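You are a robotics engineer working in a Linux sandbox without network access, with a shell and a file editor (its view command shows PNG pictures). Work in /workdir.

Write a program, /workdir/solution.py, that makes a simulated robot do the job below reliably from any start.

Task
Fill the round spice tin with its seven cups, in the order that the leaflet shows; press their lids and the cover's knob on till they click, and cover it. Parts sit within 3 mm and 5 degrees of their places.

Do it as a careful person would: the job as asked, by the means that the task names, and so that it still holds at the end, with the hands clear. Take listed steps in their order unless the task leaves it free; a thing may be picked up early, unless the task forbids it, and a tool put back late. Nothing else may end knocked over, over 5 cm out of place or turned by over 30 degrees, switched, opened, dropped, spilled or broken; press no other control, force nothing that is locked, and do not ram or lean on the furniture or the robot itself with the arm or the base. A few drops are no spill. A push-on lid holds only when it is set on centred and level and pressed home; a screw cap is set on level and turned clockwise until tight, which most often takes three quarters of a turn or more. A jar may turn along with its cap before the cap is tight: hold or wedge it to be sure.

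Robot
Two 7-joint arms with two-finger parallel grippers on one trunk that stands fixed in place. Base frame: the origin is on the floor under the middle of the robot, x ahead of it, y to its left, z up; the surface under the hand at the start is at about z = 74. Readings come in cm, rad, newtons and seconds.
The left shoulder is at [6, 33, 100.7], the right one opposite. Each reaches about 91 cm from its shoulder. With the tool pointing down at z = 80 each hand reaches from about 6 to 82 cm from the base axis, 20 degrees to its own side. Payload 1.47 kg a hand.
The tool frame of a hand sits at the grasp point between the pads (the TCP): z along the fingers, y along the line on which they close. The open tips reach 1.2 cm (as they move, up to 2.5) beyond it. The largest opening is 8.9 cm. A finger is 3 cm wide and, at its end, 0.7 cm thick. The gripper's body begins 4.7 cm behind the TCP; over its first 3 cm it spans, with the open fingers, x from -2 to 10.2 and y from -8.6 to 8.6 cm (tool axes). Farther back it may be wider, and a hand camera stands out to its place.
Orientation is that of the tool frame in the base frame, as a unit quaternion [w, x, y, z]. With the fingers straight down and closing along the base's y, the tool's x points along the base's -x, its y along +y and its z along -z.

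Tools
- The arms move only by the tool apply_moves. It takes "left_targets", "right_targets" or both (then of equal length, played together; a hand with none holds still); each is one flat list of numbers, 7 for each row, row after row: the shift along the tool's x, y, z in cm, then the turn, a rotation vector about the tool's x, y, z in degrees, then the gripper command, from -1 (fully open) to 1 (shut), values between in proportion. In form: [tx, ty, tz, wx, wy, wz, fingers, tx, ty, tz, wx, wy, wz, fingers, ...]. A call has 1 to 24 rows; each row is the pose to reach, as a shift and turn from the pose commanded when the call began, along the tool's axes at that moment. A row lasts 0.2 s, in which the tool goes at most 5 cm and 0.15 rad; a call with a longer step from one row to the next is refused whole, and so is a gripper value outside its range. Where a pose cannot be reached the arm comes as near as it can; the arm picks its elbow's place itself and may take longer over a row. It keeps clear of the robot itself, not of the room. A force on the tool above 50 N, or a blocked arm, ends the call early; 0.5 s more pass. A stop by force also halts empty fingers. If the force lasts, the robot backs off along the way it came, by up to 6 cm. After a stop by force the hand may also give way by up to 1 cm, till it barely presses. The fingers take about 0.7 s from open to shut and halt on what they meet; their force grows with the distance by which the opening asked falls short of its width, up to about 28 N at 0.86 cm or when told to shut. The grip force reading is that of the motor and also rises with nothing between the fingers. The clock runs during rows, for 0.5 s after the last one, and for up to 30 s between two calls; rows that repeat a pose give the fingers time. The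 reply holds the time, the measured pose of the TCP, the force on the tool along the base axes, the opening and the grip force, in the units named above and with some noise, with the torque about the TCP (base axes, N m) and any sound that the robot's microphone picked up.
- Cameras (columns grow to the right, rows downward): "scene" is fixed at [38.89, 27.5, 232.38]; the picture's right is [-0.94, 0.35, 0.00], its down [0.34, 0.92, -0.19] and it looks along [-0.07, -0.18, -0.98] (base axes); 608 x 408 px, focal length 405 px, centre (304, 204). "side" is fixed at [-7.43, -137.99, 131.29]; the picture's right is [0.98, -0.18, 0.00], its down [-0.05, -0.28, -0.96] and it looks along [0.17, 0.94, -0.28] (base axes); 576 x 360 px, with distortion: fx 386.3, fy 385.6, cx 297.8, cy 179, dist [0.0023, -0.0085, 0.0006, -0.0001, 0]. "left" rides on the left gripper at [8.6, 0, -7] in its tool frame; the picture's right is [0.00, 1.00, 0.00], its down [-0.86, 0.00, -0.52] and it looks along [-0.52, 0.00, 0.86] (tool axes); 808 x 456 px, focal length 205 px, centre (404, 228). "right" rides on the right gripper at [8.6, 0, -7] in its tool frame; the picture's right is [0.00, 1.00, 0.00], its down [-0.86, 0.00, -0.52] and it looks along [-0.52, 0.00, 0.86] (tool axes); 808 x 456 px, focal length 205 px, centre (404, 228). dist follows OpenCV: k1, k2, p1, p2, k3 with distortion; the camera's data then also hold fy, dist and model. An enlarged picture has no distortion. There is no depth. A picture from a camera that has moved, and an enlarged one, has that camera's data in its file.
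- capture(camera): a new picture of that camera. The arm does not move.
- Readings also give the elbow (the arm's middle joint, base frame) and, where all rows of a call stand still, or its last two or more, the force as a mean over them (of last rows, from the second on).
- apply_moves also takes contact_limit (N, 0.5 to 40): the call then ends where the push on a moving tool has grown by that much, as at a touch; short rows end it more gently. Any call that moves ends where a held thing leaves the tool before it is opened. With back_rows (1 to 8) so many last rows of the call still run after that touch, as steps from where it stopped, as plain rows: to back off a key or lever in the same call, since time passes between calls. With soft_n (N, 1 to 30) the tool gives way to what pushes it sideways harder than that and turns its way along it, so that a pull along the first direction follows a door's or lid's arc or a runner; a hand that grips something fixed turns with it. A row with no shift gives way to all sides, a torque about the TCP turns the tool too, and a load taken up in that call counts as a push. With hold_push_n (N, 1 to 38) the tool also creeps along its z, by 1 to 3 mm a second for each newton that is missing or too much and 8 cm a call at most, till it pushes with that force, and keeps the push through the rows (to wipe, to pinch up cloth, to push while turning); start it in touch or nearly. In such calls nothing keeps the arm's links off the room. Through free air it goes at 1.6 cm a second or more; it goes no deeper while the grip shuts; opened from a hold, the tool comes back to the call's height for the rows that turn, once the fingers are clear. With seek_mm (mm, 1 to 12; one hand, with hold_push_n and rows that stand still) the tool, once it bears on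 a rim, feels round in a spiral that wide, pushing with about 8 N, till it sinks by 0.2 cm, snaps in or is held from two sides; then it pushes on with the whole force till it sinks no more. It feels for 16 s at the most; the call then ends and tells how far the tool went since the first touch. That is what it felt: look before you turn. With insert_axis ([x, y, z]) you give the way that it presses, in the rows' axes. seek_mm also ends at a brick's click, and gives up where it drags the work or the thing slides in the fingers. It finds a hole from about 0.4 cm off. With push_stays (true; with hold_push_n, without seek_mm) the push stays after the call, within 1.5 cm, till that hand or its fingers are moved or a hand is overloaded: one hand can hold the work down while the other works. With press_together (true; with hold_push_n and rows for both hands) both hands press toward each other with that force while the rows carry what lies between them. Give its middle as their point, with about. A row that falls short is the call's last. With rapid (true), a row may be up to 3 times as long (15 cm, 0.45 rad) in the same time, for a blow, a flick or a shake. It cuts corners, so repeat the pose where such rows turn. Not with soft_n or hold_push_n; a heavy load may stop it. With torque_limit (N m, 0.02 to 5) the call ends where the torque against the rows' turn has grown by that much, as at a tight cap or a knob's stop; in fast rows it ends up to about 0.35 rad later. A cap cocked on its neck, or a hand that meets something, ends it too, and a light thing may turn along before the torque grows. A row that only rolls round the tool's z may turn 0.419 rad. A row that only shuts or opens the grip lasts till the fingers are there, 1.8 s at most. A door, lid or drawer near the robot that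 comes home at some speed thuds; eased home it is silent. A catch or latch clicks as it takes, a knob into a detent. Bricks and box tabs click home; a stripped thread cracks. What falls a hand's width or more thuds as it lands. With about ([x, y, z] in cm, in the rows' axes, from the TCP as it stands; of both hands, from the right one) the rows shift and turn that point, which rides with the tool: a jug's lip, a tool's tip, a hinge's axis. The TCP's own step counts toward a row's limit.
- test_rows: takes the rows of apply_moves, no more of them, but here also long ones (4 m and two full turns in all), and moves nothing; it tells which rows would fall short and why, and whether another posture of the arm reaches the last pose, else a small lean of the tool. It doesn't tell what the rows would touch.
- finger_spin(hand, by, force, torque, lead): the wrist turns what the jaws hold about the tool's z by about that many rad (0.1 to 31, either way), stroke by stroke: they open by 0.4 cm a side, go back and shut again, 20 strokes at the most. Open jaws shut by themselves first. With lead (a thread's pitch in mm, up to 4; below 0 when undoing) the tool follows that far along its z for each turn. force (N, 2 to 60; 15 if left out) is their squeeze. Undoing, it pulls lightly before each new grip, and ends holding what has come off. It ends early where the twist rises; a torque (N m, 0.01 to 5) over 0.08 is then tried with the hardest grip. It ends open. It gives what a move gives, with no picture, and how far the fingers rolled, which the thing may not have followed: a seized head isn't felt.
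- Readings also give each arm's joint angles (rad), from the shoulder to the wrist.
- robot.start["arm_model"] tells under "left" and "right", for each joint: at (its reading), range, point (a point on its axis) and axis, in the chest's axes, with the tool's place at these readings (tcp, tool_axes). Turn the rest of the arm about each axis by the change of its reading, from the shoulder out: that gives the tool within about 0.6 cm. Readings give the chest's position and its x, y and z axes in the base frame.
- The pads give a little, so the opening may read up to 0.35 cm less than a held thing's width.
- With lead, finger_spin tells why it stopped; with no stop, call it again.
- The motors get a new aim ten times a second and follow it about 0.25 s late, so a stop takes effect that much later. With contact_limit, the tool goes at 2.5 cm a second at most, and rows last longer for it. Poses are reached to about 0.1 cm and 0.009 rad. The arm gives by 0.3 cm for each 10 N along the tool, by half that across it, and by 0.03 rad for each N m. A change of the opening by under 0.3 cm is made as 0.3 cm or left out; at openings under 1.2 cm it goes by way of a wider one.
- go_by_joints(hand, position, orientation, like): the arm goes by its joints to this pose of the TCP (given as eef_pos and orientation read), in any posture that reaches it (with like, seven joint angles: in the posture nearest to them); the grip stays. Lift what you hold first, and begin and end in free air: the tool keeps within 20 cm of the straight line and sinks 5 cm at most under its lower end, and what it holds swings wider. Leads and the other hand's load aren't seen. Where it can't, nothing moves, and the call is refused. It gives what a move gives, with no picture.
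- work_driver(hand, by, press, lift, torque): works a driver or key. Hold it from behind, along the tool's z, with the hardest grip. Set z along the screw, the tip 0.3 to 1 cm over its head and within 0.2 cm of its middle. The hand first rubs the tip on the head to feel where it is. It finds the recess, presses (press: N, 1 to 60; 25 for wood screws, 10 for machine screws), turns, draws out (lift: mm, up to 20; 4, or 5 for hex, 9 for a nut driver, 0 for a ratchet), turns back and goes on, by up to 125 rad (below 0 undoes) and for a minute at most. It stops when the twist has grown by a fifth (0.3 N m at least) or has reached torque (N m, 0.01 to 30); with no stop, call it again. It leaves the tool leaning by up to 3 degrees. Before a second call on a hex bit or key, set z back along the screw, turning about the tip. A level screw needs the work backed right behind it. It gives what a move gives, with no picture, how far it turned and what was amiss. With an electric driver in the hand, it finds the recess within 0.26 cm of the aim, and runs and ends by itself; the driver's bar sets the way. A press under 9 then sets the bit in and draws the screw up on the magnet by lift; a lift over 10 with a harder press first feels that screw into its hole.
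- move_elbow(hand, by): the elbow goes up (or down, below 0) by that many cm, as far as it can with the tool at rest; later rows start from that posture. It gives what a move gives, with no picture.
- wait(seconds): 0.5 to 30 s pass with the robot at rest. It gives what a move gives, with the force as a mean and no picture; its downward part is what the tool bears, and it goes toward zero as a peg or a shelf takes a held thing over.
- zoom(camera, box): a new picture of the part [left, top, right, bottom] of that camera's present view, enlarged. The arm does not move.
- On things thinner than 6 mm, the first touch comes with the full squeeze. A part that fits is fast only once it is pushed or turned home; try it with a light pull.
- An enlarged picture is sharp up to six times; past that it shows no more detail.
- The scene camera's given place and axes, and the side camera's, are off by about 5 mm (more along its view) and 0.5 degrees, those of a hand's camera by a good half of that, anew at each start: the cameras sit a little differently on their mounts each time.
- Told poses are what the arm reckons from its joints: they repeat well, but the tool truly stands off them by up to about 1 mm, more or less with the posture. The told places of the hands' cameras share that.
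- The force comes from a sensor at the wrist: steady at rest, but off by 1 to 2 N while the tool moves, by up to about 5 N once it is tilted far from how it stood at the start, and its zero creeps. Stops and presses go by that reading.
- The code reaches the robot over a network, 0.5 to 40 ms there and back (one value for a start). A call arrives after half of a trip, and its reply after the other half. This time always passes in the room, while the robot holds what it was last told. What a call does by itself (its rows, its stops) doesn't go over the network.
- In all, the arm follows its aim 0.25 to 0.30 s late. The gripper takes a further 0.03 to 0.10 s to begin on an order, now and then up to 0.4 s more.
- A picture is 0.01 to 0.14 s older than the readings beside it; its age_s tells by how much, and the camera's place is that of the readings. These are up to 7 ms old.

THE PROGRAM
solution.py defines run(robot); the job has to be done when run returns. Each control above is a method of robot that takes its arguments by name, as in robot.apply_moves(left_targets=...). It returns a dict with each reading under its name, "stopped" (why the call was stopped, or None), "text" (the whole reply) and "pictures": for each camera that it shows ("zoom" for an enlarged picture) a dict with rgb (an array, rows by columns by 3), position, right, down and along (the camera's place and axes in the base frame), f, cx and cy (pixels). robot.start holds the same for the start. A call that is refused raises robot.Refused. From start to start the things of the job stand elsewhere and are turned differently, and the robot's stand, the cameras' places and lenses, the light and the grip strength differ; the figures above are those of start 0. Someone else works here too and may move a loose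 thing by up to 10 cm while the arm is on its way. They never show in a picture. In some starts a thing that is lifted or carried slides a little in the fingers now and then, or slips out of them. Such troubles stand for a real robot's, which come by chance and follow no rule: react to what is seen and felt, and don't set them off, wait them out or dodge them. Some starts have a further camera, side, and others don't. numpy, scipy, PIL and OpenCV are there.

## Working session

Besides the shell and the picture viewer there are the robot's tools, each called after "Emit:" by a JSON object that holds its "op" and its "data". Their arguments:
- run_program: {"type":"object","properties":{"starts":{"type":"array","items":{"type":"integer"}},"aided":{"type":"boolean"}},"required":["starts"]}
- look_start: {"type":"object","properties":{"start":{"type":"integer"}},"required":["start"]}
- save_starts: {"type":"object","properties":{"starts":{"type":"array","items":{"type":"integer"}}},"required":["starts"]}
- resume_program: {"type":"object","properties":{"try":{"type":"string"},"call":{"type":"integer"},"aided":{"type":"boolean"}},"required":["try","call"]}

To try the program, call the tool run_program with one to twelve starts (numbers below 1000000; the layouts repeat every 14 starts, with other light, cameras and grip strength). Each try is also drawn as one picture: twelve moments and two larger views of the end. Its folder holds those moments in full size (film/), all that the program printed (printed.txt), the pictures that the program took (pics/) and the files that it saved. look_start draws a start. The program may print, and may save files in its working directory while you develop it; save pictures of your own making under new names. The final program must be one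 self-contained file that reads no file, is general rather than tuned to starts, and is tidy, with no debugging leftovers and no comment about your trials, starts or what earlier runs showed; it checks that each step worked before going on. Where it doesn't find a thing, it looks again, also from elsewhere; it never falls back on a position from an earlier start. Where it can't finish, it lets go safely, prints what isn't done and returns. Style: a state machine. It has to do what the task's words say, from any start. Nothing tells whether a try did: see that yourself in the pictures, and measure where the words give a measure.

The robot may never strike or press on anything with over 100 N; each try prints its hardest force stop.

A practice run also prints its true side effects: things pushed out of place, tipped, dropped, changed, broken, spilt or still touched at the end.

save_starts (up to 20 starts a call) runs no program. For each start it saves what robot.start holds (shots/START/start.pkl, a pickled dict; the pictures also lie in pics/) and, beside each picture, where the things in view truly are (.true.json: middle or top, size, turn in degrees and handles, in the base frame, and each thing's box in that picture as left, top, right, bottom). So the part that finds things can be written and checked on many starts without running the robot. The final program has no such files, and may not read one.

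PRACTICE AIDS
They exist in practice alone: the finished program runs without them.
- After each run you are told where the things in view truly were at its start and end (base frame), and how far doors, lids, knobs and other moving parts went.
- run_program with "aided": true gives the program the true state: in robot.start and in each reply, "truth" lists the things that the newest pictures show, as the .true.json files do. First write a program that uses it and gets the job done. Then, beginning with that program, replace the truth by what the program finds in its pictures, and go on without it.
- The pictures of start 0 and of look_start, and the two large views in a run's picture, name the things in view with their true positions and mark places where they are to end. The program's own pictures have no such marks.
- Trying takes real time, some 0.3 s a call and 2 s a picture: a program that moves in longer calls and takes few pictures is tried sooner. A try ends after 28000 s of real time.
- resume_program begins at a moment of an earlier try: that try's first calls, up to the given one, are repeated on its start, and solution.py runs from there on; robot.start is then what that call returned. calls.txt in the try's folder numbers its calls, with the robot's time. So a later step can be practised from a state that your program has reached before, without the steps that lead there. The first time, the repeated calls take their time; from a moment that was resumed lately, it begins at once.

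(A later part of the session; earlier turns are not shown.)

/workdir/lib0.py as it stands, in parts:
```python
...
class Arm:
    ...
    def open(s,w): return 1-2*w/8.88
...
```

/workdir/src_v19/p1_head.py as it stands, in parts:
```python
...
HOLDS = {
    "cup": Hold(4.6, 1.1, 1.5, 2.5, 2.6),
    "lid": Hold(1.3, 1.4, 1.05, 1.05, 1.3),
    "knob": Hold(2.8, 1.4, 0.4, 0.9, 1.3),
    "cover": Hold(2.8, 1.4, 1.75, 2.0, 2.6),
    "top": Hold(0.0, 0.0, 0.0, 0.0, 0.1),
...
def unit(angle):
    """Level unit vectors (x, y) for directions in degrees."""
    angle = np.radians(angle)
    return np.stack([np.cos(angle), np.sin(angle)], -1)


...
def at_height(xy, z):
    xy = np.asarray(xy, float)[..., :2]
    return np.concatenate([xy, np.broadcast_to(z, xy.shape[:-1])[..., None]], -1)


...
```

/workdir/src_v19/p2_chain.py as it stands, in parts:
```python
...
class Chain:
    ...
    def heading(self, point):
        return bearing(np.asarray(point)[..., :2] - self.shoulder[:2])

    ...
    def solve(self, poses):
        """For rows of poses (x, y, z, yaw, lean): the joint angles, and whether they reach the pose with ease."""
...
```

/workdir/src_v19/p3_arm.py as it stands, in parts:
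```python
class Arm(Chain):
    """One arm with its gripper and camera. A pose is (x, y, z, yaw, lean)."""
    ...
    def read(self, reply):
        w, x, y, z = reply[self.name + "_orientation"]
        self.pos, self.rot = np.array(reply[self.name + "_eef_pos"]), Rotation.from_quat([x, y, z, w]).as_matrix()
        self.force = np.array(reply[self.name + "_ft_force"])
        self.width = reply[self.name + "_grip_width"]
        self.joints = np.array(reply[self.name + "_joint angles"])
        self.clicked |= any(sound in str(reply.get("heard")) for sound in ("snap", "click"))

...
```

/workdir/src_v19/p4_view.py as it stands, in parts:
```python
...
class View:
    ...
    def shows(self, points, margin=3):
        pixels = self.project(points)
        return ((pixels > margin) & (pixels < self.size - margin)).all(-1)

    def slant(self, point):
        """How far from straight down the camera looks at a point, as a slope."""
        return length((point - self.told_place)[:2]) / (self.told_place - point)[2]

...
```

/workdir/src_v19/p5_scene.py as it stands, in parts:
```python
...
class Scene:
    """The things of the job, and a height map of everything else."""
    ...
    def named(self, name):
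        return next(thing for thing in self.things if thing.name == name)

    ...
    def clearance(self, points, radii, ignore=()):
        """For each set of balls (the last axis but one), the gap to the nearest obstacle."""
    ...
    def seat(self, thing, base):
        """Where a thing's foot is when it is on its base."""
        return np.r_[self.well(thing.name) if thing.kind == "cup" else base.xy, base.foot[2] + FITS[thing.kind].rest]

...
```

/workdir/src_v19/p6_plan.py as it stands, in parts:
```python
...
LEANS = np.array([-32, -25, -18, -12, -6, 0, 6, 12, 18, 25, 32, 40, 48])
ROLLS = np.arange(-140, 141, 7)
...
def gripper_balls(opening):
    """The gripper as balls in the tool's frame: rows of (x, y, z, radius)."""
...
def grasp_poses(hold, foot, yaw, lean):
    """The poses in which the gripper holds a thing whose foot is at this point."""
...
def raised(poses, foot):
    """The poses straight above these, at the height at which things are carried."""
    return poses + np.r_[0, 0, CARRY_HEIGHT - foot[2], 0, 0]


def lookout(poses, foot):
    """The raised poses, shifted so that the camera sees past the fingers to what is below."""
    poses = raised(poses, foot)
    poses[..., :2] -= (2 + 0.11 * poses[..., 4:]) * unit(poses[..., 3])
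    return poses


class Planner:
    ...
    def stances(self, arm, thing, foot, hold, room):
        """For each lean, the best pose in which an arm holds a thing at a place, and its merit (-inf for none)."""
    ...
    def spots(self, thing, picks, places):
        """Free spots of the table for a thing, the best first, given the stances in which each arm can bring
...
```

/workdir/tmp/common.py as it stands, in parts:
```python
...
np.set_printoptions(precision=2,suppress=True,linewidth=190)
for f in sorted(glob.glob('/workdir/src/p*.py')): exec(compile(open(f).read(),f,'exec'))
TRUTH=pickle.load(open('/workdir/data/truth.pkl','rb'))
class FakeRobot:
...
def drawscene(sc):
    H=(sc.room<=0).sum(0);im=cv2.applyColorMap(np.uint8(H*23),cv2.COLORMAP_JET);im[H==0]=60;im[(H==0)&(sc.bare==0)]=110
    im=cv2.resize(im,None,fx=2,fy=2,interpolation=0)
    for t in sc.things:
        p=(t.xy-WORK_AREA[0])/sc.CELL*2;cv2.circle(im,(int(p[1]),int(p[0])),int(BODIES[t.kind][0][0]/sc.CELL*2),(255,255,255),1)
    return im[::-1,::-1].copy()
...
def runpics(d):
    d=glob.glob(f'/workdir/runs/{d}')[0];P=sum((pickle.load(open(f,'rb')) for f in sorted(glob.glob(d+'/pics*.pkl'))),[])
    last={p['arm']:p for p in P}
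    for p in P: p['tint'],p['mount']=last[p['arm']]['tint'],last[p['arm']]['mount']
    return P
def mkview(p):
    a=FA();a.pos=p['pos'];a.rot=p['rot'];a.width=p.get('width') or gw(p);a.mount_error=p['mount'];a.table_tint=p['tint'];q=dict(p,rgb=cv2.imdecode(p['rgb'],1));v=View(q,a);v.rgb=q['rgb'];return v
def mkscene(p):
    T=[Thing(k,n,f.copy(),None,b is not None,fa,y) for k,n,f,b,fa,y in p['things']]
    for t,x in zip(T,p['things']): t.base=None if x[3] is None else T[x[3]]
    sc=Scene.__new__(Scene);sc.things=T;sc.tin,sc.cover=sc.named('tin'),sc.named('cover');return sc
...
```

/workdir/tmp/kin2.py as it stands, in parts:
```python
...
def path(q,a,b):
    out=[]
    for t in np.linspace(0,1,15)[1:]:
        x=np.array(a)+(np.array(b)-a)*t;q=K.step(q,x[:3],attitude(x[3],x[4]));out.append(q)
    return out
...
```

Emit:
{"op": "run_program", "data": {"starts": [200,201,202,203,204,205,206,207,208,209,210,211]}}

```text
start 200: the program ran to its end; ended at 1312 s after 952 calls; force stops 0; side effects: none; picture: runs/020_start200/film.png
truly, at the start (base frame, cm): turmeric cup middle [52.2, -3.8, 76.0], turned 126.0 degrees; chilli powder cup middle [67.6, -12.6, 76.0], turned 103.0 degrees; urad dal cup middle [59.1, -19.6, 76.0], turned 95.0 degrees; mustard seed cup middle [46.4, 18.2, 76.0], turned -127.0 degrees; masoor dal cup middle [60.1, -11.4, 76.0], turned 107.0 degrees; cardamom cup middle [49.9, 4.0, 76.0], turned 158.0 degrees; cumin cup middle [80.3, 3.7, 76.0], turned -19.0 degrees; big steel cover middle [68.5, 36.6, 75.2], turned 91.0 degrees; window cup lid middle [51.1, 27.0, 75.0], turned 106.0 degrees; window cup lid middle [37.6, 30.4, 75.0], turned -2.0 degrees; window cup lid middle [40.6, 43.6, 75.0], turned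 91.0 degrees; window cup lid middle [51.0, -20.5, 75.0], turned -11.0 degrees; window cup lid middle [76.3, -16.8, 75.0], turned 97.0 degrees; window cup lid middle [77.8, -4.8, 75.0], turned 22.0 degrees; window cup lid middle [92.0, -23.7, 75.0], turned 132.0 degrees; black cover knob middle [45.3, -8.8, 75.4], turned -167.0 degrees
truly, at the end (base frame, cm): turmeric cup middle [63.9, 13.2, 76.4], turned -175.0 degrees; chilli powder cup middle [64.3, 7.0, 76.4], turned 167.0 degrees; urad dal cup middle [69.6, 10.6, 76.4], turned 103.0 degrees; mustard seed cup middle [69.0, 16.6, 76.4], turned -72.0 degrees; masoor dal cup middle [63.5, 19.5, 76.4], turned 63.0 degrees; cardamom cup middle [58.5, 15.8, 76.4], turned 158.0 degrees; cumin cup middle [58.8, 9.5, 76.4], turned 154.0 degrees; big steel cover middle [68.5, 36.6, 75.2], turned 91.0 degrees; window cup lid middle [63.9, 13.2, 78.7], turned 94.0 degrees; window cup lid middle [69.6, 10.6, 78.7], turned -17.0 degrees; window cup lid middle [64.3, 7.0, 78.7], turned 50.0 degrees; window cup lid middle [69.0, 16.6, 78.7], turned 24.0 degrees; window cup lid middle [58.5, 15.8, 78.7], turned 123.0 degrees; window cup lid middle [58.8, 9.5, 78.7], turned 49.0 degrees; window cup lid middle [92.0, -23.7, 75.0], turned 132.0 degrees; black cover knob middle [45.3, -8.8, 75.4], turned -167.0 degrees
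[call 49] In approach: the turmeric is not to be seen where it was.
[call 549] In choose: no clear way to move the lid.
[call 589] In choose: no clear way to move the lid.
[call 629] In choose: no clear way to move the lid.
[call 669] In choose: no clear way to move the lid.
[call 709] In choose: no clear way to move the lid.
[call 749] In choose: no clear way to move the lid.
[call 789] In choose: no clear way to move the lid.
[call 829] In choose: no clear way to move the lid.
[call 869] In choose: no clear way to move the lid.
[call 909] In choose: no clear way to move the lid.
Not done: lid, knob, cover.
calls 952 clock 1311.7

start 201: the program ran to its end; ended at 930 s after 619 calls; force stops 0; side effects: none; picture: runs/020_start201/film.png
truly, at the start (base frame, cm): turmeric cup middle [74.2, -14.3, 76.0], turned 116.0 degrees; chilli powder cup middle [82.8, -17.7, 76.0], turned -45.0 degrees; urad dal cup middle [35.4, -9.5, 76.0], turned 133.0 degrees; mustard seed cup middle [45.3, 9.5, 76.0], turned 100.0 degrees; masoor dal cup middle [37.2, 3.4, 76.0], turned 143.0 degrees; cardamom cup middle [58.4, 3.6, 76.0], turned 78.0 degrees; cumin cup middle [55.2, -16.7, 76.0], turned 155.0 degrees; big steel cover middle [67.7, 39.2, 75.2], turned 89.0 degrees; window cup lid middle [62.0, 57.4, 75.0], turned 138.0 degrees; window cup lid middle [50.9, 34.2, 75.0], turned 92.0 degrees; window cup lid middle [34.8, 43.0, 75.0], turned -1.0 degrees; window cup lid middle [73.7, -0.6, 75.0], turned -31.0 degrees; window cup lid middle [44.7, -15.1, 75.0], turned 92.0 degrees; window cup lid middle [47.2, -0.9, 75.0], turned 37.0 degrees; window cup lid middle [55.8, -8.6, 75.0], turned 113.0 degrees; black cover knob middle [76.8,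 9.9, 75.4], turned 19.0 degrees
truly, at the end (base frame, cm): turmeric cup middle [60.3, 17.6, 76.4], turned 144.0 degrees; chilli powder cup middle [59.9, 11.4, 76.4], turned 39.0 degrees; urad dal cup middle [65.6, 14.4, 76.4], turned 144.0 degrees; mustard seed cup middle [65.9, 20.6, 76.4], turned 154.0 degrees; masoor dal cup middle [60.6, 24.0, 76.4], turned 93.0 degrees; cardamom cup middle [55.1, 21.0, 76.4], turned 101.0 degrees; cumin cup middle [54.9, 14.9, 76.4], turned 125.0 degrees; big steel cover middle [60.3, 17.7, 80.8], turned 68.0 degrees; window cup lid middle [60.6, 24.0, 78.7], turned -136.0 degrees; window cup lid middle [60.3, 17.6, 78.7], turned 75.0 degrees; window cup lid middle [54.9, 14.9, 78.7], turned -137.0 degrees; window cup lid middle [59.9, 11.4, 78.7], turned -27.0 degrees; window cup lid middle [55.1, 21.0, 78.7], turned 130.0 degrees; window cup lid middle [65.9, 20.6, 78.7], turned 65.0 degrees; window cup lid middle [65.6, 14.4, 78.7], turned 136.0 degrees; black cover knob middle [60.3, 17.7, 82.3], turned 133.0 degrees
The tin is filled and covered.
calls 619 clock 930.3

start 202: the program ran to its end; ended at 1022 s after 683 calls; force stops 0; side effects: none; picture: runs/020_start202/film.png
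truly, at the start (base frame, cm): turmeric cup middle [71.7, 18.2, 76.0], turned 96.0 degrees; chilli powder cup middle [64.2, 7.9, 76.0], turned -77.0 degrees; urad dal cup middle [59.7, 0.1, 76.0], turned 97.0 degrees; mustard seed cup middle [53.9, 16.1, 76.0], turned 108.0 degrees; masoor dal cup middle [42.4, 4.5, 76.0], turned -171.0 degrees; cardamom cup middle [63.1, 15.2, 76.0], turned 88.0 degrees; cumin cup middle [57.4, 6.8, 76.0], turned 107.0 degrees; big steel cover middle [65.7, 57.1, 75.2], turned 101.0 degrees; window cup lid middle [38.1, 60.0, 75.0], turned -152.0 degrees; window cup lid middle [44.6, 29.9, 75.0], turned 38.0 degrees; window cup lid middle [44.3, 44.0, 75.0], turned -8.0 degrees; window cup lid middle [73.9, 10.0, 75.0], turned 111.0 degrees; window cup lid middle [69.0, -1.6, 75.0], turned 81.0 degrees; window cup lid middle [80.5, 18.1, 75.0], turned 107.0 degrees; window cup lid middle [38.5, 15.3, 75.0], turned 158.0 degrees; black cover knob middle [87.5, 7.7, 75.4], turned -98.0 degrees
truly, at the end (base frame, cm): turmeric cup middle [62.0, 31.7, 76.4], turned 108.0 degrees; chilli powder cup middle [63.3, 25.6, 76.4], turned -138.0 degrees; urad dal cup middle [67.9, 29.6, 76.4], turned 97.0 degrees; mustard seed cup middle [66.8, 35.5, 76.4], turned 164.0 degrees; masoor dal cup middle [60.8, 37.7, 76.4], turned 154.0 degrees; cardamom cup middle [56.3, 33.6, 76.4], turned 78.0 degrees; cumin cup middle [57.3, 27.5, 76.4], turned 163.0 degrees; big steel cover middle [62.2, 31.6, 80.8], turned 77.0 degrees; window cup lid middle [60.8, 37.7, 78.7], turned 172.0 degrees; window cup lid middle [62.0, 31.7, 78.7], turned 42.0 degrees; window cup lid middle [57.3, 27.5, 78.7], turned -30.0 degrees; window cup lid middle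 [56.3, 33.6, 78.7], turned 131.0 degrees; window cup lid middle [63.3, 25.6, 78.7], turned 116.0 degrees; window cup lid middle [67.9, 29.6, 78.7], turned -105.0 degrees; window cup lid middle [66.8, 35.5, 78.7], turned -170.0 degrees; black cover knob middle [62.2, 31.6, 82.3], turned -124.0 degrees
[call 195] In approach: the masoor is not to be seen where it was.
[call 557] In aim: the cover has moved.
The tin is filled and covered.
calls 683 clock 1022.0

start 203: the program ran to its end; ended at 994 s after 674 calls; force stops 0; side effects: none; picture: runs/020_start203/film.png
truly, at the start (base frame, cm): turmeric cup middle [43.2, -1.2, 76.0], turned -31.0 degrees; chilli powder cup middle [67.7, -22.5, 76.0], turned 91.0 degrees; urad dal cup middle [32.9, -0.6, 76.0], turned 14.0 degrees; mustard seed cup middle [49.6, 25.4, 76.0], turned -140.0 degrees; masoor dal cup middle [58.2, -22.0, 76.0], turned 81.0 degrees; cardamom cup middle [31.4, -13.4, 76.0], turned 9.0 degrees; cumin cup middle [48.3, -13.4, 76.0], turned 159.0 degrees; big steel cover middle [68.2, 33.1, 75.2], turned 89.0 degrees; window cup lid middle [37.2, 20.4, 75.0], turned -51.0 degrees; window cup lid middle [57.8, 48.3, 75.0], turned -71.0 degrees; window cup lid middle [45.7, 43.1, 75.0], turned 75.0 degrees; window cup lid middle [60.6, -13.8, 75.0], turned -26.0 degrees; window cup lid middle [45.0, -21.4, 75.0], turned -168.0 degrees; window cup lid middle [74.7, -5.1, 75.0], turned 97.0 degrees; window cup lid middle [73.9, -15.8, 75.0], turned -178.0 degrees; black cover knob middle [87.4, -18.2, 75.4], turned 153.0 degrees
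truly, at the end (base frame, cm): turmeric cup middle [59.8, 9.8, 76.4], turned -12.0 degrees; chilli powder cup middle [59.7, 3.5, 76.4], turned 158.0 degrees; urad dal cup middle [65.2, 6.7, 76.4], turned 20.0 degrees; mustard seed cup middle [65.2, 12.6, 76.4], turned -99.0 degrees; masoor dal cup middle [60.0, 16.1, 76.4], turned 39.0 degrees; cardamom cup middle [54.5, 13.0, 76.4], turned -70.0 degrees; cumin cup middle [54.3, 6.8, 76.4], turned 151.0 degrees; big steel cover middle [59.8, 9.7, 80.8], turned 66.0 degrees; window cup lid middle [59.7, 3.5, 78.7], turned -57.0 degrees; window cup lid middle [60.0, 16.1, 78.7], turned -1.0 degrees; window cup lid middle [54.5, 13.0, 78.7], turned 37.0 degrees; window cup lid middle [65.2, 12.6, 78.7], turned -2.0 degrees; window cup lid middle [54.3, 6.8, 78.7], turned -146.0 degrees; window cup lid middle [59.8, 9.8, 78.7], turned 103.0 degrees; window cup lid middle [65.2, 6.7, 78.7], turned -144.0 degrees; black cover knob middle [59.8, 9.7, 82.3], turned -171.0 degrees
The tin is filled and covered.
calls 674 clock 994.0

start 204: the program ran to its end; ended at 1058 s after 710 calls; force stops 0; side effects: none; picture: runs/020_start204/film.png
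truly, at the start (base frame, cm): turmeric cup middle [42.4, -24.4, 76.0], turned -149.0 degrees; chilli powder cup middle [62.6, -13.3, 76.0], turned 70.0 degrees; urad dal cup middle [40.3, 3.0, 76.0], turned -89.0 degrees; mustard seed cup middle [51.4, -4.5, 76.0], turned 87.0 degrees; masoor dal cup middle [30.7, -16.0, 76.0], turned -71.0 degrees; cardamom cup middle [67.3, -21.2, 76.0], turned -132.0 degrees; cumin cup middle [50.0, -16.0, 76.0], turned 14.0 degrees; big steel cover middle [66.0, 43.4, 75.2], turned -4.0 degrees; window cup lid middle [43.6, 29.4, 75.0], turned -95.0 degrees; window cup lid middle [30.0, 24.7, 75.0], turned -47.0 degrees; window cup lid middle [34.3, 11.4, 75.0], turned -66.0 degrees; window cup lid middle [73.8, -3.3, 75.0], turned 100.0 degrees; window cup lid middle [71.8, -11.8, 75.0], turned -94.0 degrees; window cup lid middle [42.3, -4.2, 75.0], turned -161.0 degrees; window cup lid middle [76.7, -22.3, 75.0], turned 99.0 degrees; black cover knob middle [86.8, -22.3, 75.4], turned 136.0 degrees
truly, at the end (base frame, cm): turmeric cup middle [59.1, 11.4, 76.4], turned -129.0 degrees; chilli powder cup middle [59.2, 5.2, 76.4], turned 136.0 degrees; urad dal cup middle [64.6, 8.6, 76.4], turned -91.0 degrees; mustard seed cup middle [64.3, 14.7, 76.4], turned 158.0 degrees; masoor dal cup middle [59.0, 17.5, 76.4], turned -58.0 degrees; cardamom cup middle [53.6, 14.5, 76.4], turned 177.0 degrees; cumin cup middle [53.7, 8.2, 76.4], turned 84.0 degrees; big steel cover middle [59.0, 11.4, 80.8], turned -36.0 degrees; window cup lid middle [59.2, 5.2, 78.7], turned -117.0 degrees; window cup lid middle [53.7, 8.2, 78.7], turned -55.0 degrees; window cup lid middle [53.6, 14.5, 78.7], turned -50.0 degrees; window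 cup lid middle [59.1, 11.4, 78.7], turned 82.0 degrees; window cup lid middle [64.6, 8.6, 78.7], turned -77.0 degrees; window cup lid middle [64.3, 14.7, 78.7], turned -133.0 degrees; window cup lid middle [59.0, 17.5, 78.7], turned 134.0 degrees; black cover knob middle [59.0, 11.4, 82.3], turned -156.0 degrees
[call 44] In approach: the turmeric is not to be seen where it was.
The tin is filled and covered.
calls 710 clock 1057.8

start 205: the program ran to its end; ended at 919 s after 602 calls; force stops 0; side effects: none; picture: runs/020_start205/film.png
truly, at the start (base frame, cm): turmeric cup middle [39.7, 16.1, 76.0], turned 155.0 degrees; chilli powder cup middle [67.1, -1.1, 76.0], turned 98.0 degrees; urad dal cup middle [45.0, -10.4, 76.0], turned -31.0 degrees; mustard seed cup middle [44.2, -0.1, 76.0], turned -12.0 degrees; masoor dal cup middle [55.6, -18.6, 76.0], turned -90.0 degrees; cardamom cup middle [70.6, -22.1, 76.0], turned -82.0 degrees; cumin cup middle [35.0, -5.7, 76.0], turned 7.0 degrees; big steel cover middle [69.4, 42.7, 75.2], turned 86.0 degrees; window cup lid middle [47.8, 36.8, 75.0], turned 85.0 degrees; window cup lid middle [55.3, 52.2, 75.0], turned 3.0 degrees; window cup lid middle [40.0, 26.1, 75.0], turned -2.0 degrees; window cup lid middle [80.8, -19.7, 75.0], turned 179.0 degrees; window cup lid middle [55.9, -8.2, 75.0], turned -127.0 degrees; window cup lid middle [65.0, -9.1, 75.0], turned 58.0 degrees; window cup lid middle [75.1, -10.4, 75.0], turned 72.0 degrees; black cover knob middle [58.5, -0.2, 75.4], turned 82.0 degrees
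truly, at the end (base frame, cm): turmeric cup middle [61.7, 14.2, 76.4], turned 163.0 degrees; chilli powder cup middle [61.3, 7.9, 76.4], turned 128.0 degrees; urad dal cup middle [66.9, 10.9, 76.4], turned -24.0 degrees; mustard seed cup middle [67.2, 17.1, 76.4], turned 57.0 degrees; masoor dal cup middle [62.0, 20.4, 76.4], turned -148.0 degrees; cardamom cup middle [56.5, 17.6, 76.4], turned 34.0 degrees; cumin cup middle [56.1, 11.3, 76.4], turned -22.0 degrees; big steel cover middle [61.7, 14.2, 80.8], turned 59.0 degrees; window cup lid middle [66.9, 10.9, 78.7], turned 59.0 degrees; window cup lid middle [62.0, 20.4, 78.7], turned 67.0 degrees; window cup lid middle [56.1, 11.3, 78.7], turned -14.0 degrees; window cup lid middle [61.3, 7.9, 78.7], turned -156.0 degrees; window cup lid middle [67.2, 17.1, 78.7], turned -102.0 degrees; window cup lid middle [61.7, 14.2, 78.7], turned 74.0 degrees; window cup lid middle [56.5, 17.6, 78.7], turned 125.0 degrees; black cover knob middle [61.7, 14.2, 82.3], turned 137.0 degrees
The tin is filled and covered.
calls 602 clock 918.9

start 206: the program ran to its end; ended at 912 s after 614 calls; force stops 0; side effects: none; picture: runs/020_start206/film.png
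truly, at the start (base frame, cm): turmeric cup middle [69.7, -7.2, 76.0], turned 59.0 degrees; chilli powder cup middle [78.2, 10.2, 76.0], turned 96.0 degrees; urad dal cup middle [37.8, -13.4, 76.0], turned -29.0 degrees; mustard seed cup middle [48.3, 13.5, 76.0], turned -30.0 degrees; masoor dal cup middle [80.9, -12.8, 76.0], turned -126.0 degrees; cardamom cup middle [66.5, 1.9, 76.0], turned 92.0 degrees; cumin cup middle [47.1, 5.0, 76.0], turned -14.0 degrees; big steel cover middle [74.2, 40.9, 75.2], turned 85.0 degrees; window cup lid middle [58.2, 56.2, 75.0], turned -147.0 degrees; window cup lid middle [57.9, 37.3, 75.0], turned 111.0 degrees; window cup lid middle [46.1, 41.7, 75.0], turned -24.0 degrees; window cup lid middle [51.3, -14.1, 75.0], turned -47.0 degrees; window cup lid middle [72.4, -15.8, 75.0], turned -162.0 degrees; window cup lid middle [73.7, 2.0, 75.0], turned 93.0 degrees; window cup lid middle [49.8, -4.8, 75.0], turned 29.0 degrees; black cover knob middle [57.2, 2.6, 75.4], turned 109.0 degrees
truly, at the end (base frame, cm): turmeric cup middle [63.2, 18.0, 76.4], turned 77.0 degrees; chilli powder cup middle [62.9, 11.9, 76.4], turned 30.0 degrees; urad dal cup middle [68.4, 14.7, 76.4], turned -18.0 degrees; mustard seed cup middle [68.8, 20.7, 76.4], turned 19.0 degrees; masoor dal cup middle [63.5, 24.2, 76.4], turned -139.0 degrees; cardamom cup middle [58.0, 21.5, 76.4], turned 71.0 degrees; cumin cup middle [57.7, 15.2, 76.4], turned 36.0 degrees; big steel cover middle [63.2, 18.0, 80.8], turned 63.0 degrees; window cup lid middle [63.5, 24.2, 78.7], turned -82.0 degrees; window cup lid middle [63.2, 18.0, 78.7], turned 92.0 degrees; window cup lid middle [68.8, 20.7, 78.7], turned -47.0 degrees; window cup lid middle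 [58.0, 21.5, 78.7], turned -34.0 degrees; window cup lid middle [57.7, 15.2, 78.7], turned -134.0 degrees; window cup lid middle [62.9, 11.9, 78.7], turned 97.0 degrees; window cup lid middle [68.4, 14.7, 78.7], turned 53.0 degrees; black cover knob middle [63.2, 18.0, 82.3], turned 151.0 degrees
The tin is filled and covered.
calls 614 clock 911.5

start 207: the program ran to its end; ended at 1004 s after 679 calls; force stops 0; side effects: none; picture: runs/020_start207/film.png
truly, at the start (base frame, cm): turmeric cup middle [74.2, -26.1, 76.0], turned 177.0 degrees; chilli powder cup middle [67.0, -7.0, 76.0], turned 80.0 degrees; urad dal cup middle [31.8, 6.9, 76.0], turned -16.0 degrees; mustard seed cup middle [42.8, 8.8, 76.0], turned -119.0 degrees; masoor dal cup middle [62.4, -24.8, 76.0], turned -81.0 degrees; cardamom cup middle [59.2, -13.1, 76.0], turned -178.0 degrees; cumin cup middle [39.4, -4.1, 76.0], turned 10.0 degrees; big steel cover middle [68.4, 33.4, 75.2], turned 89.0 degrees; window cup lid middle [49.9, 29.2, 75.0], turned -65.0 degrees; window cup lid middle [42.7, 38.0, 75.0], turned -84.0 degrees; window cup lid middle [43.9, 18.0, 75.0], turned 11.0 degrees; window cup lid middle [45.1, -16.3, 75.0], turned 11.0 degrees; window cup lid middle [82.5, -21.2, 75.0], turned -82.0 degrees; window cup lid middle [75.1, 0.5, 75.0], turned 88.0 degrees; window cup lid middle [67.6, -17.5, 75.0], turned -85.0 degrees; black cover knob middle [75.3, -16.7, 75.4], turned -120.0 degrees
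truly, at the end (base frame, cm): turmeric cup middle [60.3, 8.3, 76.4], turned -152.0 degrees; chilli powder cup middle [60.0, 2.1, 76.4], turned 154.0 degrees; urad dal cup middle [65.5, 5.0, 76.4], turned 5.0 degrees; mustard seed cup middle [65.8, 11.2, 76.4], turned -56.0 degrees; masoor dal cup middle [60.6, 14.5, 76.4], turned 2.0 degrees; cardamom cup middle [55.1, 11.7, 76.4], turned 178.0 degrees; cumin cup middle [55.0, 5.4, 76.4], turned -14.0 degrees; big steel cover middle [60.3, 8.3, 80.8], turned 65.0 degrees; window cup lid middle [60.3, 8.3, 78.7], turned -85.0 degrees; window cup lid middle [65.5, 5.0, 78.7], turned -112.0 degrees; window cup lid middle [60.6, 14.5, 78.7], turned 11.0 degrees; window cup lid middle [55.1, 11.7, 78.7], turned 29.0 degrees; window cup lid middle [55.0, 5.4, 78.7], turned -52.0 degrees; window cup lid middle [65.8, 11.2, 78.7], turned 94.0 degrees; window cup lid middle [60.0, 2.1, 78.7], turned -66.0 degrees; black cover knob middle [60.3, 8.3, 82.3], turned -115.0 degrees
The tin is filled and covered.
calls 679 clock 1004.0

start 208: the program ran to its end; ended at 1013 s after 664 calls; force stops 0; side effects: none; picture: runs/020_start208/film.png
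truly, at the start (base frame, cm): turmeric cup middle [47.8, -14.3, 76.0], turned 96.0 degrees; chilli powder cup middle [73.3, -5.0, 76.0], turned 95.0 degrees; urad dal cup middle [50.3, -22.8, 76.0], turned 100.0 degrees; mustard seed cup middle [46.4, -2.6, 76.0], turned 116.0 degrees; masoor dal cup middle [61.8, -21.1, 76.0], turned -92.0 degrees; cardamom cup middle [79.2, -19.8, 76.0], turned -131.0 degrees; cumin cup middle [60.1, -5.5, 76.0], turned -34.0 degrees; big steel cover middle [69.8, 34.3, 75.2], turned 95.0 degrees; window cup lid middle [44.4, 32.3, 75.0], turned 111.0 degrees; window cup lid middle [41.5, 41.0, 75.0], turned 160.0 degrees; window cup lid middle [51.2, 42.6, 75.0], turned 143.0 degrees; window cup lid middle [66.2, -13.0, 75.0], turned 99.0 degrees; window cup lid middle [71.6, -23.6, 75.0], turned 100.0 degrees; window cup lid middle [80.6, -6.7, 75.0], turned -172.0 degrees; window cup lid middle [91.2, -19.0, 75.0], turned -74.0 degrees; black cover knob middle [44.5, -24.8, 75.4], turned 63.0 degrees
truly, at the end (base frame, cm): turmeric cup middle [63.9, 10.3, 76.4], turned 123.0 degrees; chilli powder cup middle [64.4, 4.0, 76.4], turned 162.0 degrees; urad dal cup middle [69.5, 7.7, 76.4], turned -174.0 degrees; mustard seed cup middle [68.9, 13.8, 76.4], turned -170.0 degrees; masoor dal cup middle [63.4, 16.5, 76.4], turned -89.0 degrees; cardamom cup middle [58.4, 12.7, 76.4], turned -10.0 degrees; cumin cup middle [59.0, 6.7, 76.4], turned -38.0 degrees; big steel cover middle [64.0, 10.3, 80.8], turned 73.0 degrees; window cup lid middle [69.5, 7.7, 78.7], turned 89.0 degrees; window cup lid middle [63.9, 10.3, 78.7], turned 126.0 degrees; window cup lid middle [68.9, 13.8, 78.7], turned 114.0 degrees; window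 cup lid middle [64.4, 4.0, 78.7], turned 112.0 degrees; window cup lid middle [59.0, 6.7, 78.7], turned 129.0 degrees; window cup lid middle [58.4, 12.7, 78.7], turned -150.0 degrees; window cup lid middle [63.4, 16.5, 78.7], turned -20.0 degrees; black cover knob middle [64.0, 10.3, 82.3], turned 118.0 degrees
The tin is filled and covered.
calls 664 clock 1013.0

start 209: the program ran to its end; ended at 947 s after 628 calls; force stops 0; side effects: none; picture: runs/020_start209/film.png
truly, at the start (base frame, cm): turmeric cup middle [82.5, -13.1, 76.0], turned 103.0 degrees; chilli powder cup middle [68.9, 5.2, 76.0], turned 106.0 degrees; urad dal cup middle [56.0, -11.6, 76.0], turned 138.0 degrees; mustard seed cup middle [37.9, 5.0, 76.0], turned 40.0 degrees; masoor dal cup middle [38.4, 27.8, 76.0], turned 179.0 degrees; cardamom cup middle [57.4, 3.4, 76.0], turned 90.0 degrees; cumin cup middle [49.4, -2.6, 76.0], turned 98.0 degrees; big steel cover middle [61.0, 44.6, 75.2], turned 92.0 degrees; window cup lid middle [42.6, 48.6, 75.0], turned -122.0 degrees; window cup lid middle [55.8, 61.3, 75.0], turned -88.0 degrees; window cup lid middle [38.3, 37.9, 75.0], turned 6.0 degrees; window cup lid middle [66.7, -2.9, 75.0], turned 91.0 degrees; window cup lid middle [68.5, -11.5, 75.0], turned 43.0 degrees; window cup lid middle [41.5, -4.0, 75.0], turned 123.0 degrees; window cup lid middle [80.1, -5.3, 75.0], turned 103.0 degrees; black cover knob middle [55.5, -4.5, 75.4], turned -113.0 degrees
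truly, at the end (base frame, cm): turmeric cup middle [58.6, 20.6, 76.4], turned 133.0 degrees; chilli powder cup middle [58.7, 14.5, 76.4], turned 41.0 degrees; urad dal cup middle [64.1, 17.7, 76.4], turned 136.0 degrees; mustard seed cup middle [64.0, 23.8, 76.4], turned 106.0 degrees; masoor dal cup middle [58.5, 26.9, 76.4], turned 97.0 degrees; cardamom cup middle [53.1, 23.6, 76.4], turned 80.0 degrees; cumin cup middle [53.3, 17.3, 76.4], turned 83.0 degrees; big steel cover middle [58.7, 20.7, 80.8], turned 67.0 degrees; window cup lid middle [53.1, 23.6, 78.7], turned -156.0 degrees; window cup lid middle [58.5, 26.9, 78.7], turned -6.0 degrees; window cup lid middle [64.0, 23.8, 78.7], turned -12.0 degrees; window cup lid middle [58.6, 20.6, 78.7], turned 109.0 degrees; window cup lid middle [58.7, 14.5, 78.7], turned 66.0 degrees; window cup lid middle [64.1, 17.7, 78.7], turned 154.0 degrees; window cup lid middle [53.3, 17.3, 78.7], turned 135.0 degrees; black cover knob middle [58.7, 20.7, 82.3], turned -91.0 degrees
The tin is filled and covered.
calls 628 clock 947.3

start 210: the program ran to its end; ended at 1200 s after 803 calls; force stops 0; side effects: none; picture: runs/020_start210/film.png
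truly, at the start (base frame, cm): turmeric cup middle [49.8, 9.3, 76.0], turned 69.0 degrees; chilli powder cup middle [79.5, -31.6, 76.0], turned 130.0 degrees; urad dal cup middle [47.4, -14.9, 76.0], turned -18.0 degrees; mustard seed cup middle [48.1, -7.6, 76.0], turned 92.0 degrees; masoor dal cup middle [61.7, -30.0, 76.0], turned 100.0 degrees; cardamom cup middle [34.7, -10.8, 76.0], turned -34.0 degrees; cumin cup middle [48.3, 0.2, 76.0], turned 101.0 degrees; big steel cover middle [71.0, 25.7, 75.2], turned 87.0 degrees; window cup lid middle [53.9, 17.6, 75.0], turned -72.0 degrees; window cup lid middle [41.6, 15.5, 75.0], turned 76.0 degrees; window cup lid middle [53.8, 30.5, 75.0], turned 179.0 degrees; window cup lid middle [91.5, -23.9, 75.0], turned -48.0 degrees; window cup lid middle [63.1, -22.3, 75.0], turned -81.0 degrees; window cup lid middle [71.2, -23.0, 75.0], turned -25.0 degrees; window cup lid middle [62.6, -11.9, 75.0], turned -179.0 degrees; black cover knob middle [76.0, -16.4, 75.4], turned -174.0 degrees
truly, at the end (base frame, cm): turmeric cup middle [65.0, 2.3, 76.4], turned 70.0 degrees; chilli powder cup middle [65.0, -3.9, 76.4], turned 143.0 degrees; urad dal cup middle [70.4, -0.9, 76.4], turned -15.0 degrees; mustard seed cup middle [70.4, 5.1, 76.4], turned 169.0 degrees; masoor dal cup middle [65.1, 8.3, 76.4], turned -146.0 degrees; cardamom cup middle [59.6, 5.4, 76.4], turned -18.0 degrees; cumin cup middle [59.7, -0.9, 76.4], turned 80.0 degrees; big steel cover middle [65.0, 2.3, 80.8], turned 66.0 degrees; window cup lid middle [65.0, 2.3, 78.7], turned -82.0 degrees; window cup lid middle [65.0, -3.9, 78.7], turned 70.0 degrees; window cup lid middle [70.4, 5.1, 78.7], turned 164.0 degrees; window cup lid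 middle [65.1, 8.3, 78.7], turned -5.0 degrees; window cup lid middle [59.6, 5.4, 78.7], turned -57.0 degrees; window cup lid middle [59.7, -0.9, 78.7], turned -3.0 degrees; window cup lid middle [70.4, -0.9, 78.7], turned 165.0 degrees; black cover knob middle [65.0, 2.3, 82.3], turned 152.0 degrees
[call 131] In approach: the chilli is not to be seen where it was.
[call 308] In grasp: the right arm was stopped in row 5 (right hand): the held thing left the tool.
The tin is filled and covered.
calls 803 clock 1199.6

start 211: the program ran to its end; ended at 1078 s after 703 calls; force stops 0; side effects: none; picture: runs/020_start211/film.png
truly, at the start (base frame, cm): turmeric cup middle [45.0, -6.7, 76.0], turned 20.0 degrees; chilli powder cup middle [75.8, -18.5, 76.0], turned 72.0 degrees; urad dal cup middle [35.3, -17.8, 76.0], turned 17.0 degrees; mustard seed cup middle [64.9, -18.2, 76.0], turned 69.0 degrees; masoor dal cup middle [88.7, -38.5, 76.0], turned -166.0 degrees; cardamom cup middle [67.3, -34.1, 76.0], turned 154.0 degrees; cumin cup middle [44.5, -23.5, 76.0], turned 130.0 degrees; big steel cover middle [78.6, 19.2, 75.2], turned 74.0 degrees; window cup lid middle [50.1, 8.3, 75.0], turned 104.0 degrees; window cup lid middle [40.5, 20.3, 75.0], turned -2.0 degrees; window cup lid middle [61.6, 32.4, 75.0], turned 106.0 degrees; window cup lid middle [67.0, -26.9, 75.0], turned 81.0 degrees; window cup lid middle [47.4, -15.6, 75.0], turned 87.0 degrees; window cup lid middle [55.0, -26.9, 75.0], turned 113.0 degrees; window cup lid middle [75.2, -37.3, 75.0], turned -171.0 degrees; black cover knob middle [86.9, -30.4, 75.4], turned 68.0 degrees
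truly, at the end (base frame, cm): turmeric cup middle [67.5, -1.5, 76.4], turned 13.0 degrees; chilli powder cup middle [66.3, -7.5, 76.4], turned 105.0 degrees; urad dal cup middle [72.3, -5.4, 76.4], turned -58.0 degrees; mustard seed cup middle [73.4, 0.5, 76.4], turned 83.0 degrees; masoor dal cup middle [68.8, 4.7, 76.4], turned -165.0 degrees; cardamom cup middle [62.8, 2.7, 76.4], turned 102.0 degrees; cumin cup middle [61.6, -3.5, 76.4], turned 125.0 degrees; big steel cover middle [67.6, -1.4, 80.8], turned 56.0 degrees; window cup lid middle [73.4, 0.5, 78.7], turned 86.0 degrees; window cup lid middle [61.6, -3.5, 78.7], turned -15.0 degrees; window cup lid middle [66.3, -7.5, 78.7], turned 72.0 degrees; window cup lid middle [62.8, 2.7, 78.7], turned 106.0 degrees; window cup lid middle [67.5, -1.5, 78.7], turned 92.0 degrees; window cup lid middle [72.3, -5.4, 78.7], turned 128.0 degrees; window cup lid middle [68.8, 4.7, 78.7], turned -136.0 degrees; black cover knob middle [67.6, -1.4, 82.3], turned 96.0 degrees
The tin is filled and covered.
calls 703 clock 1077.6
```

```bash
cd /workdir; cat >> tmp/common.py <<'EOF'
def surveys(P):
    i=0
    while i<len(P):
        if P[i]['state']!='survey': i+=1;continue
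        yield i;i+=14
def runscene(d,k,st=None):
    """scene of k-th survey"""
    P=runpics(d);i=list(surveys(P))[k];V=[mkview(p) for p in P[i:i+14]]
    sc=Scene(mkscene(P[min(i+14,len(P)-1)]).things,V)
    st=int(d.split('start')[1]);rb=FakeRobot(st if os.path.exists(f'/workdir/shots/{st}') else st%14)
    pl=Planner([Arm(rb,'left'),Arm(rb,'right')]);pl.scene=sc
    return sc,V,pl
EOF
cat > tmp/f5.py <<'EOF'
exec(open('tmp/common.py').read())
sc,V,pl=runscene('020_start200',2)
t=next(t for t in sc.things if t.kind=='lid' and not t.base);print(t.foot)
arm=pl.arms[1];hold=HOLDS['lid']
print(pl.stances(arm,t,t.foot,hold,1.4)[1])
lean, roll = (grid.ravel() for grid in np.meshgrid(LEANS, ROLLS, indexing="ij"))
poses = grasp_poses(hold, t.foot, arm.heading(t.foot) + roll, lean)
R=[]
for stage in (poses,lookout(poses,t.foot),raised(poses,t.foot)):
    j,r=arm.solve(stage);R+=[r,pl.clearance(arm,stage,j,gripper_balls(2.7),[t])]
R=np.c_[lean,roll,np.array(R).T];print(R[R[:,2]>0][::2])
picks={a:pl.stances(a,t,t.foot,hold,1.4) for a in pl.arms};g=sc.seat(t,sc.named('masoor'));places={a:pl.stances(a,t,g,hold,.6) for a in pl.arms}
print([places[a][1] for a in pl.arms]);print(pl.spots(t,picks,places)[:8])
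v=min(V,key=lambda v:v.slant(t.foot)+9*(not v.shows(t.foot,40)))
m=drawscene(sc);cv2.imwrite('tmp/a.png',np.hstack([m,cv2.resize(v.rgb[...,::-1],(708,m.shape[0]))]))
EOF
python3 tmp/f5.py
```

```text
[ 92.17 -23.74  74.  ]
[-inf -inf -inf -inf -inf -inf -inf -inf -inf -inf -inf -inf -inf]
[[ 48.   -21.     1.     0.78   0.     6.1    1.     6.53]
 [ 48.    -7.     1.    -2.02   0.     4.73   1.     4.69]
 [ 48.     7.     1.    -4.     1.     5.46   1.     3.66]
 [ 48.    21.     1.    -4.16   1.     3.49   1.     2.44]]
[array([0.63, 0.79, 0.94, 1.03, 1.12, 1.41, 1.32, 1.23, 1.14, 0.99, 0.89, 0.77, 0.65]), array([0.43, 0.55, -inf, -inf, -inf, -inf, -inf, -inf, 1.13, 1.03, 0.9 , 0.77, 0.65])]
[]
```

View /workdir/tmp/a.png

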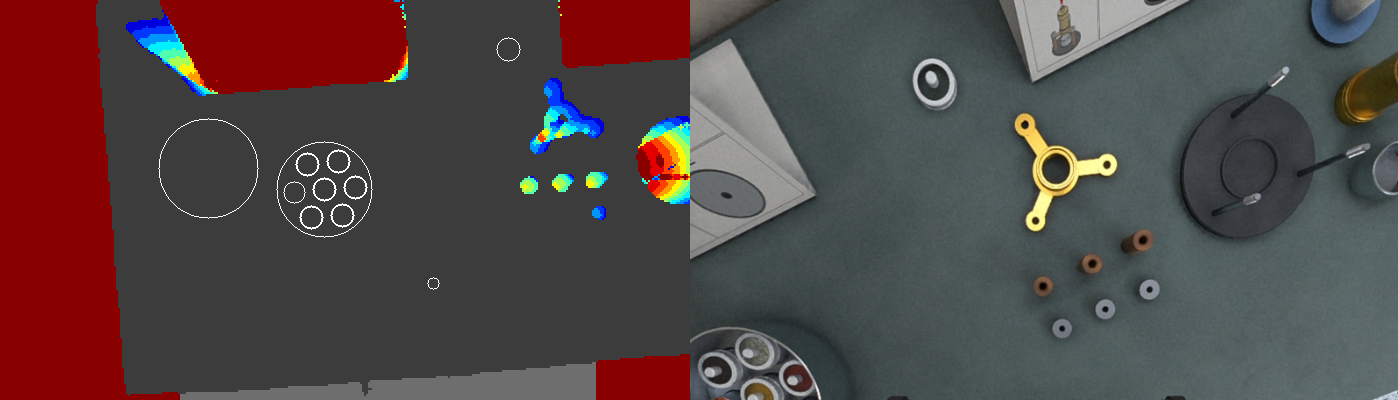

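```bash
cd /workdir; cat > tmp/f6.py <<'EOF'
src=open('tmp/common.py').read().replace("open(f).read(),f","open(f).read().replace('> 0.55) & (joints[:, 5] > 0.15)','> 0.0) & (joints[:, 5] > 0.0)'),f")
exec(src)
arm=Arm(FakeRobot(4),'right');print(arm.limits.T, arm.shoulder)
hold=HOLDS['lid']
for R in (84,86.7,88,89):
  foot=at_height(arm.shoulder[:2]+R*unit(6),74);print('reach',R)
  for lean in (40,48,56,64,72):
    roll=np.array([-28,-14,0,14,28]);poses=grasp_poses(hold,foot,6+roll,lean)
    out=[]
    for stage in (poses,raised(poses,foot),lookout(poses,foot)):
        j,r=arm.solve(stage);out.append([f'{a[3]:.1f},{a[4]:4.1f},{a[5]:.1f}' if b else '     --     ' for a,b in zip(j,r)])
    print(lean,' | '.join(' '.join(o) for o in list(zip(*out))[1:4]))
EOF
python3 tmp/f6.py
```

```text
[[-2.93 -1.9  -2.93  0.07 -2.93 -1.54 -2.93]
 [ 2.93  1.94  2.93  3.04  2.93  2.99  2.93]] [  6.01 -33.   100.69]
reach 84
40 0.9, 0.4,0.3 1.0, 0.4,0.5 1.4, 0.4,0.3 | 0.9, 0.8,0.3 1.0, 0.7,0.5 1.4, 1.0,0.3 | 0.8, 1.1,0.5 0.9, 1.0,0.6 1.4, 1.2,0.5
48 1.1, 0.2,0.1 1.2, 0.3,0.2      --      | 1.0, 1.2,0.2 1.1, 1.0,0.2 1.5, 1.5,0.2 | 1.0, 1.5,0.4 1.1, 1.3,0.4 1.5, 1.6,0.5
56      --           --           --      | 0.9, 1.8,0.1 1.1, 1.5,0.1      --      | 1.0, 1.9,0.4 1.1, 1.7,0.4 1.6, 2.0,0.5
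64 0.9,-2.0,0.0      --      1.4,-2.8,0.0 |      --           --           --      | 1.1, 2.3,0.4 1.2, 2.1,0.4 1.7, 2.3,0.6
72 0.9,-2.4,0.1 1.1,-2.3,0.2 1.6,-2.7,0.3 |      --           --           --      | 1.1, 2.6,0.6 1.2, 2.5,0.5 1.8, 2.6,0.7
reach 86.7
40      --      0.5, 0.3,0.6 1.3, 0.4,0.3 | 0.4, 0.6,0.5 0.6, 0.7,0.6 1.3, 0.9,0.4 |      --           --      1.2, 1.1,0.5
48 0.8, 0.2,0.2 0.9, 0.3,0.3 1.5, 0.3,0.1 | 0.7, 0.9,0.2 0.9, 0.8,0.3 1.4, 1.3,0.2 | 0.7, 1.3,0.4 0.8, 1.2,0.5 1.3, 1.5,0.4
56      --      1.1, 0.1,0.0      --      | 0.7, 1.4,0.1 1.0, 1.2,0.1 1.4, 2.0,0.2 | 0.8, 1.7,0.4 0.9, 1.6,0.4 1.4, 1.9,0.5
64 0.7, 1.8,0.0      --           --      |      --      0.9, 1.9,0.1      --      | 0.8, 2.2,0.4 1.0, 2.0,0.4 1.5, 2.3,0.6
72 0.7,-2.1,0.2 0.9,-2.0,0.1 1.5,-2.6,0.2 |      --           --           --      | 0.9, 2.6,0.5 1.0, 2.4,0.5 1.7, 2.5,0.7
reach 88
40      --           --      1.2, 0.4,0.4 |      --           --      1.2, 0.8,0.4 |      --           --      1.1, 1.1,0.6
48      --      0.7, 0.3,0.4 1.4, 0.3,0.1 | 0.5, 0.8,0.3 0.7, 0.8,0.4 1.3, 1.2,0.2 |      --      0.6, 1.1,0.6 1.3, 1.5,0.5
56 0.7, 0.0,0.1 0.9, 0.1,0.1      --      | 0.6, 1.1,0.1 0.9, 1.1,0.2 1.3, 1.9,0.2 | 0.6, 1.6,0.4 0.8, 1.5,0.4 1.4, 1.9,0.5
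64      --           --           --      | 0.4, 1.6,0.0 0.8, 1.7,0.1      --      | 0.6, 2.0,0.3 0.9, 1.9,0.4 1.5, 2.3,0.5
72 0.6,-1.7,0.1 0.8,-1.8,0.0 1.4,-2.6,0.2 |      --           --           --      | 0.7, 2.5,0.4 0.9, 2.3,0.4 1.6, 2.5,0.7
reach 89
40      --           --      1.1, 0.4,0.4 |      --           --      1.1, 0.8,0.4 |      --           --      1.0, 1.1,0.6
48      --      0.4, 0.2,0.5 1.3, 0.3,0.1 |      --      0.5, 0.7,0.5 1.3, 1.2,0.2 |      --           --      1.2, 1.4,0.5
56 0.5, 0.0,0.2 0.8, 0.1,0.2      --      | 0.4, 0.8,0.2 0.8, 1.0,0.2 1.3, 1.8,0.1 |      --      0.7, 1.4,0.4 1.3, 1.9,0.4
64      --           --           --      |      --      0.7, 1.5,0.1      --      |      --      0.8, 1.8,0.4 1.4, 2.2,0.5
72      --      0.7,-1.5,0.0 1.3,-2.6,0.1 |      --           --           --      | 0.5, 2.4,0.4 0.8, 2.3,0.4 1.5, 2.5,0.7
```

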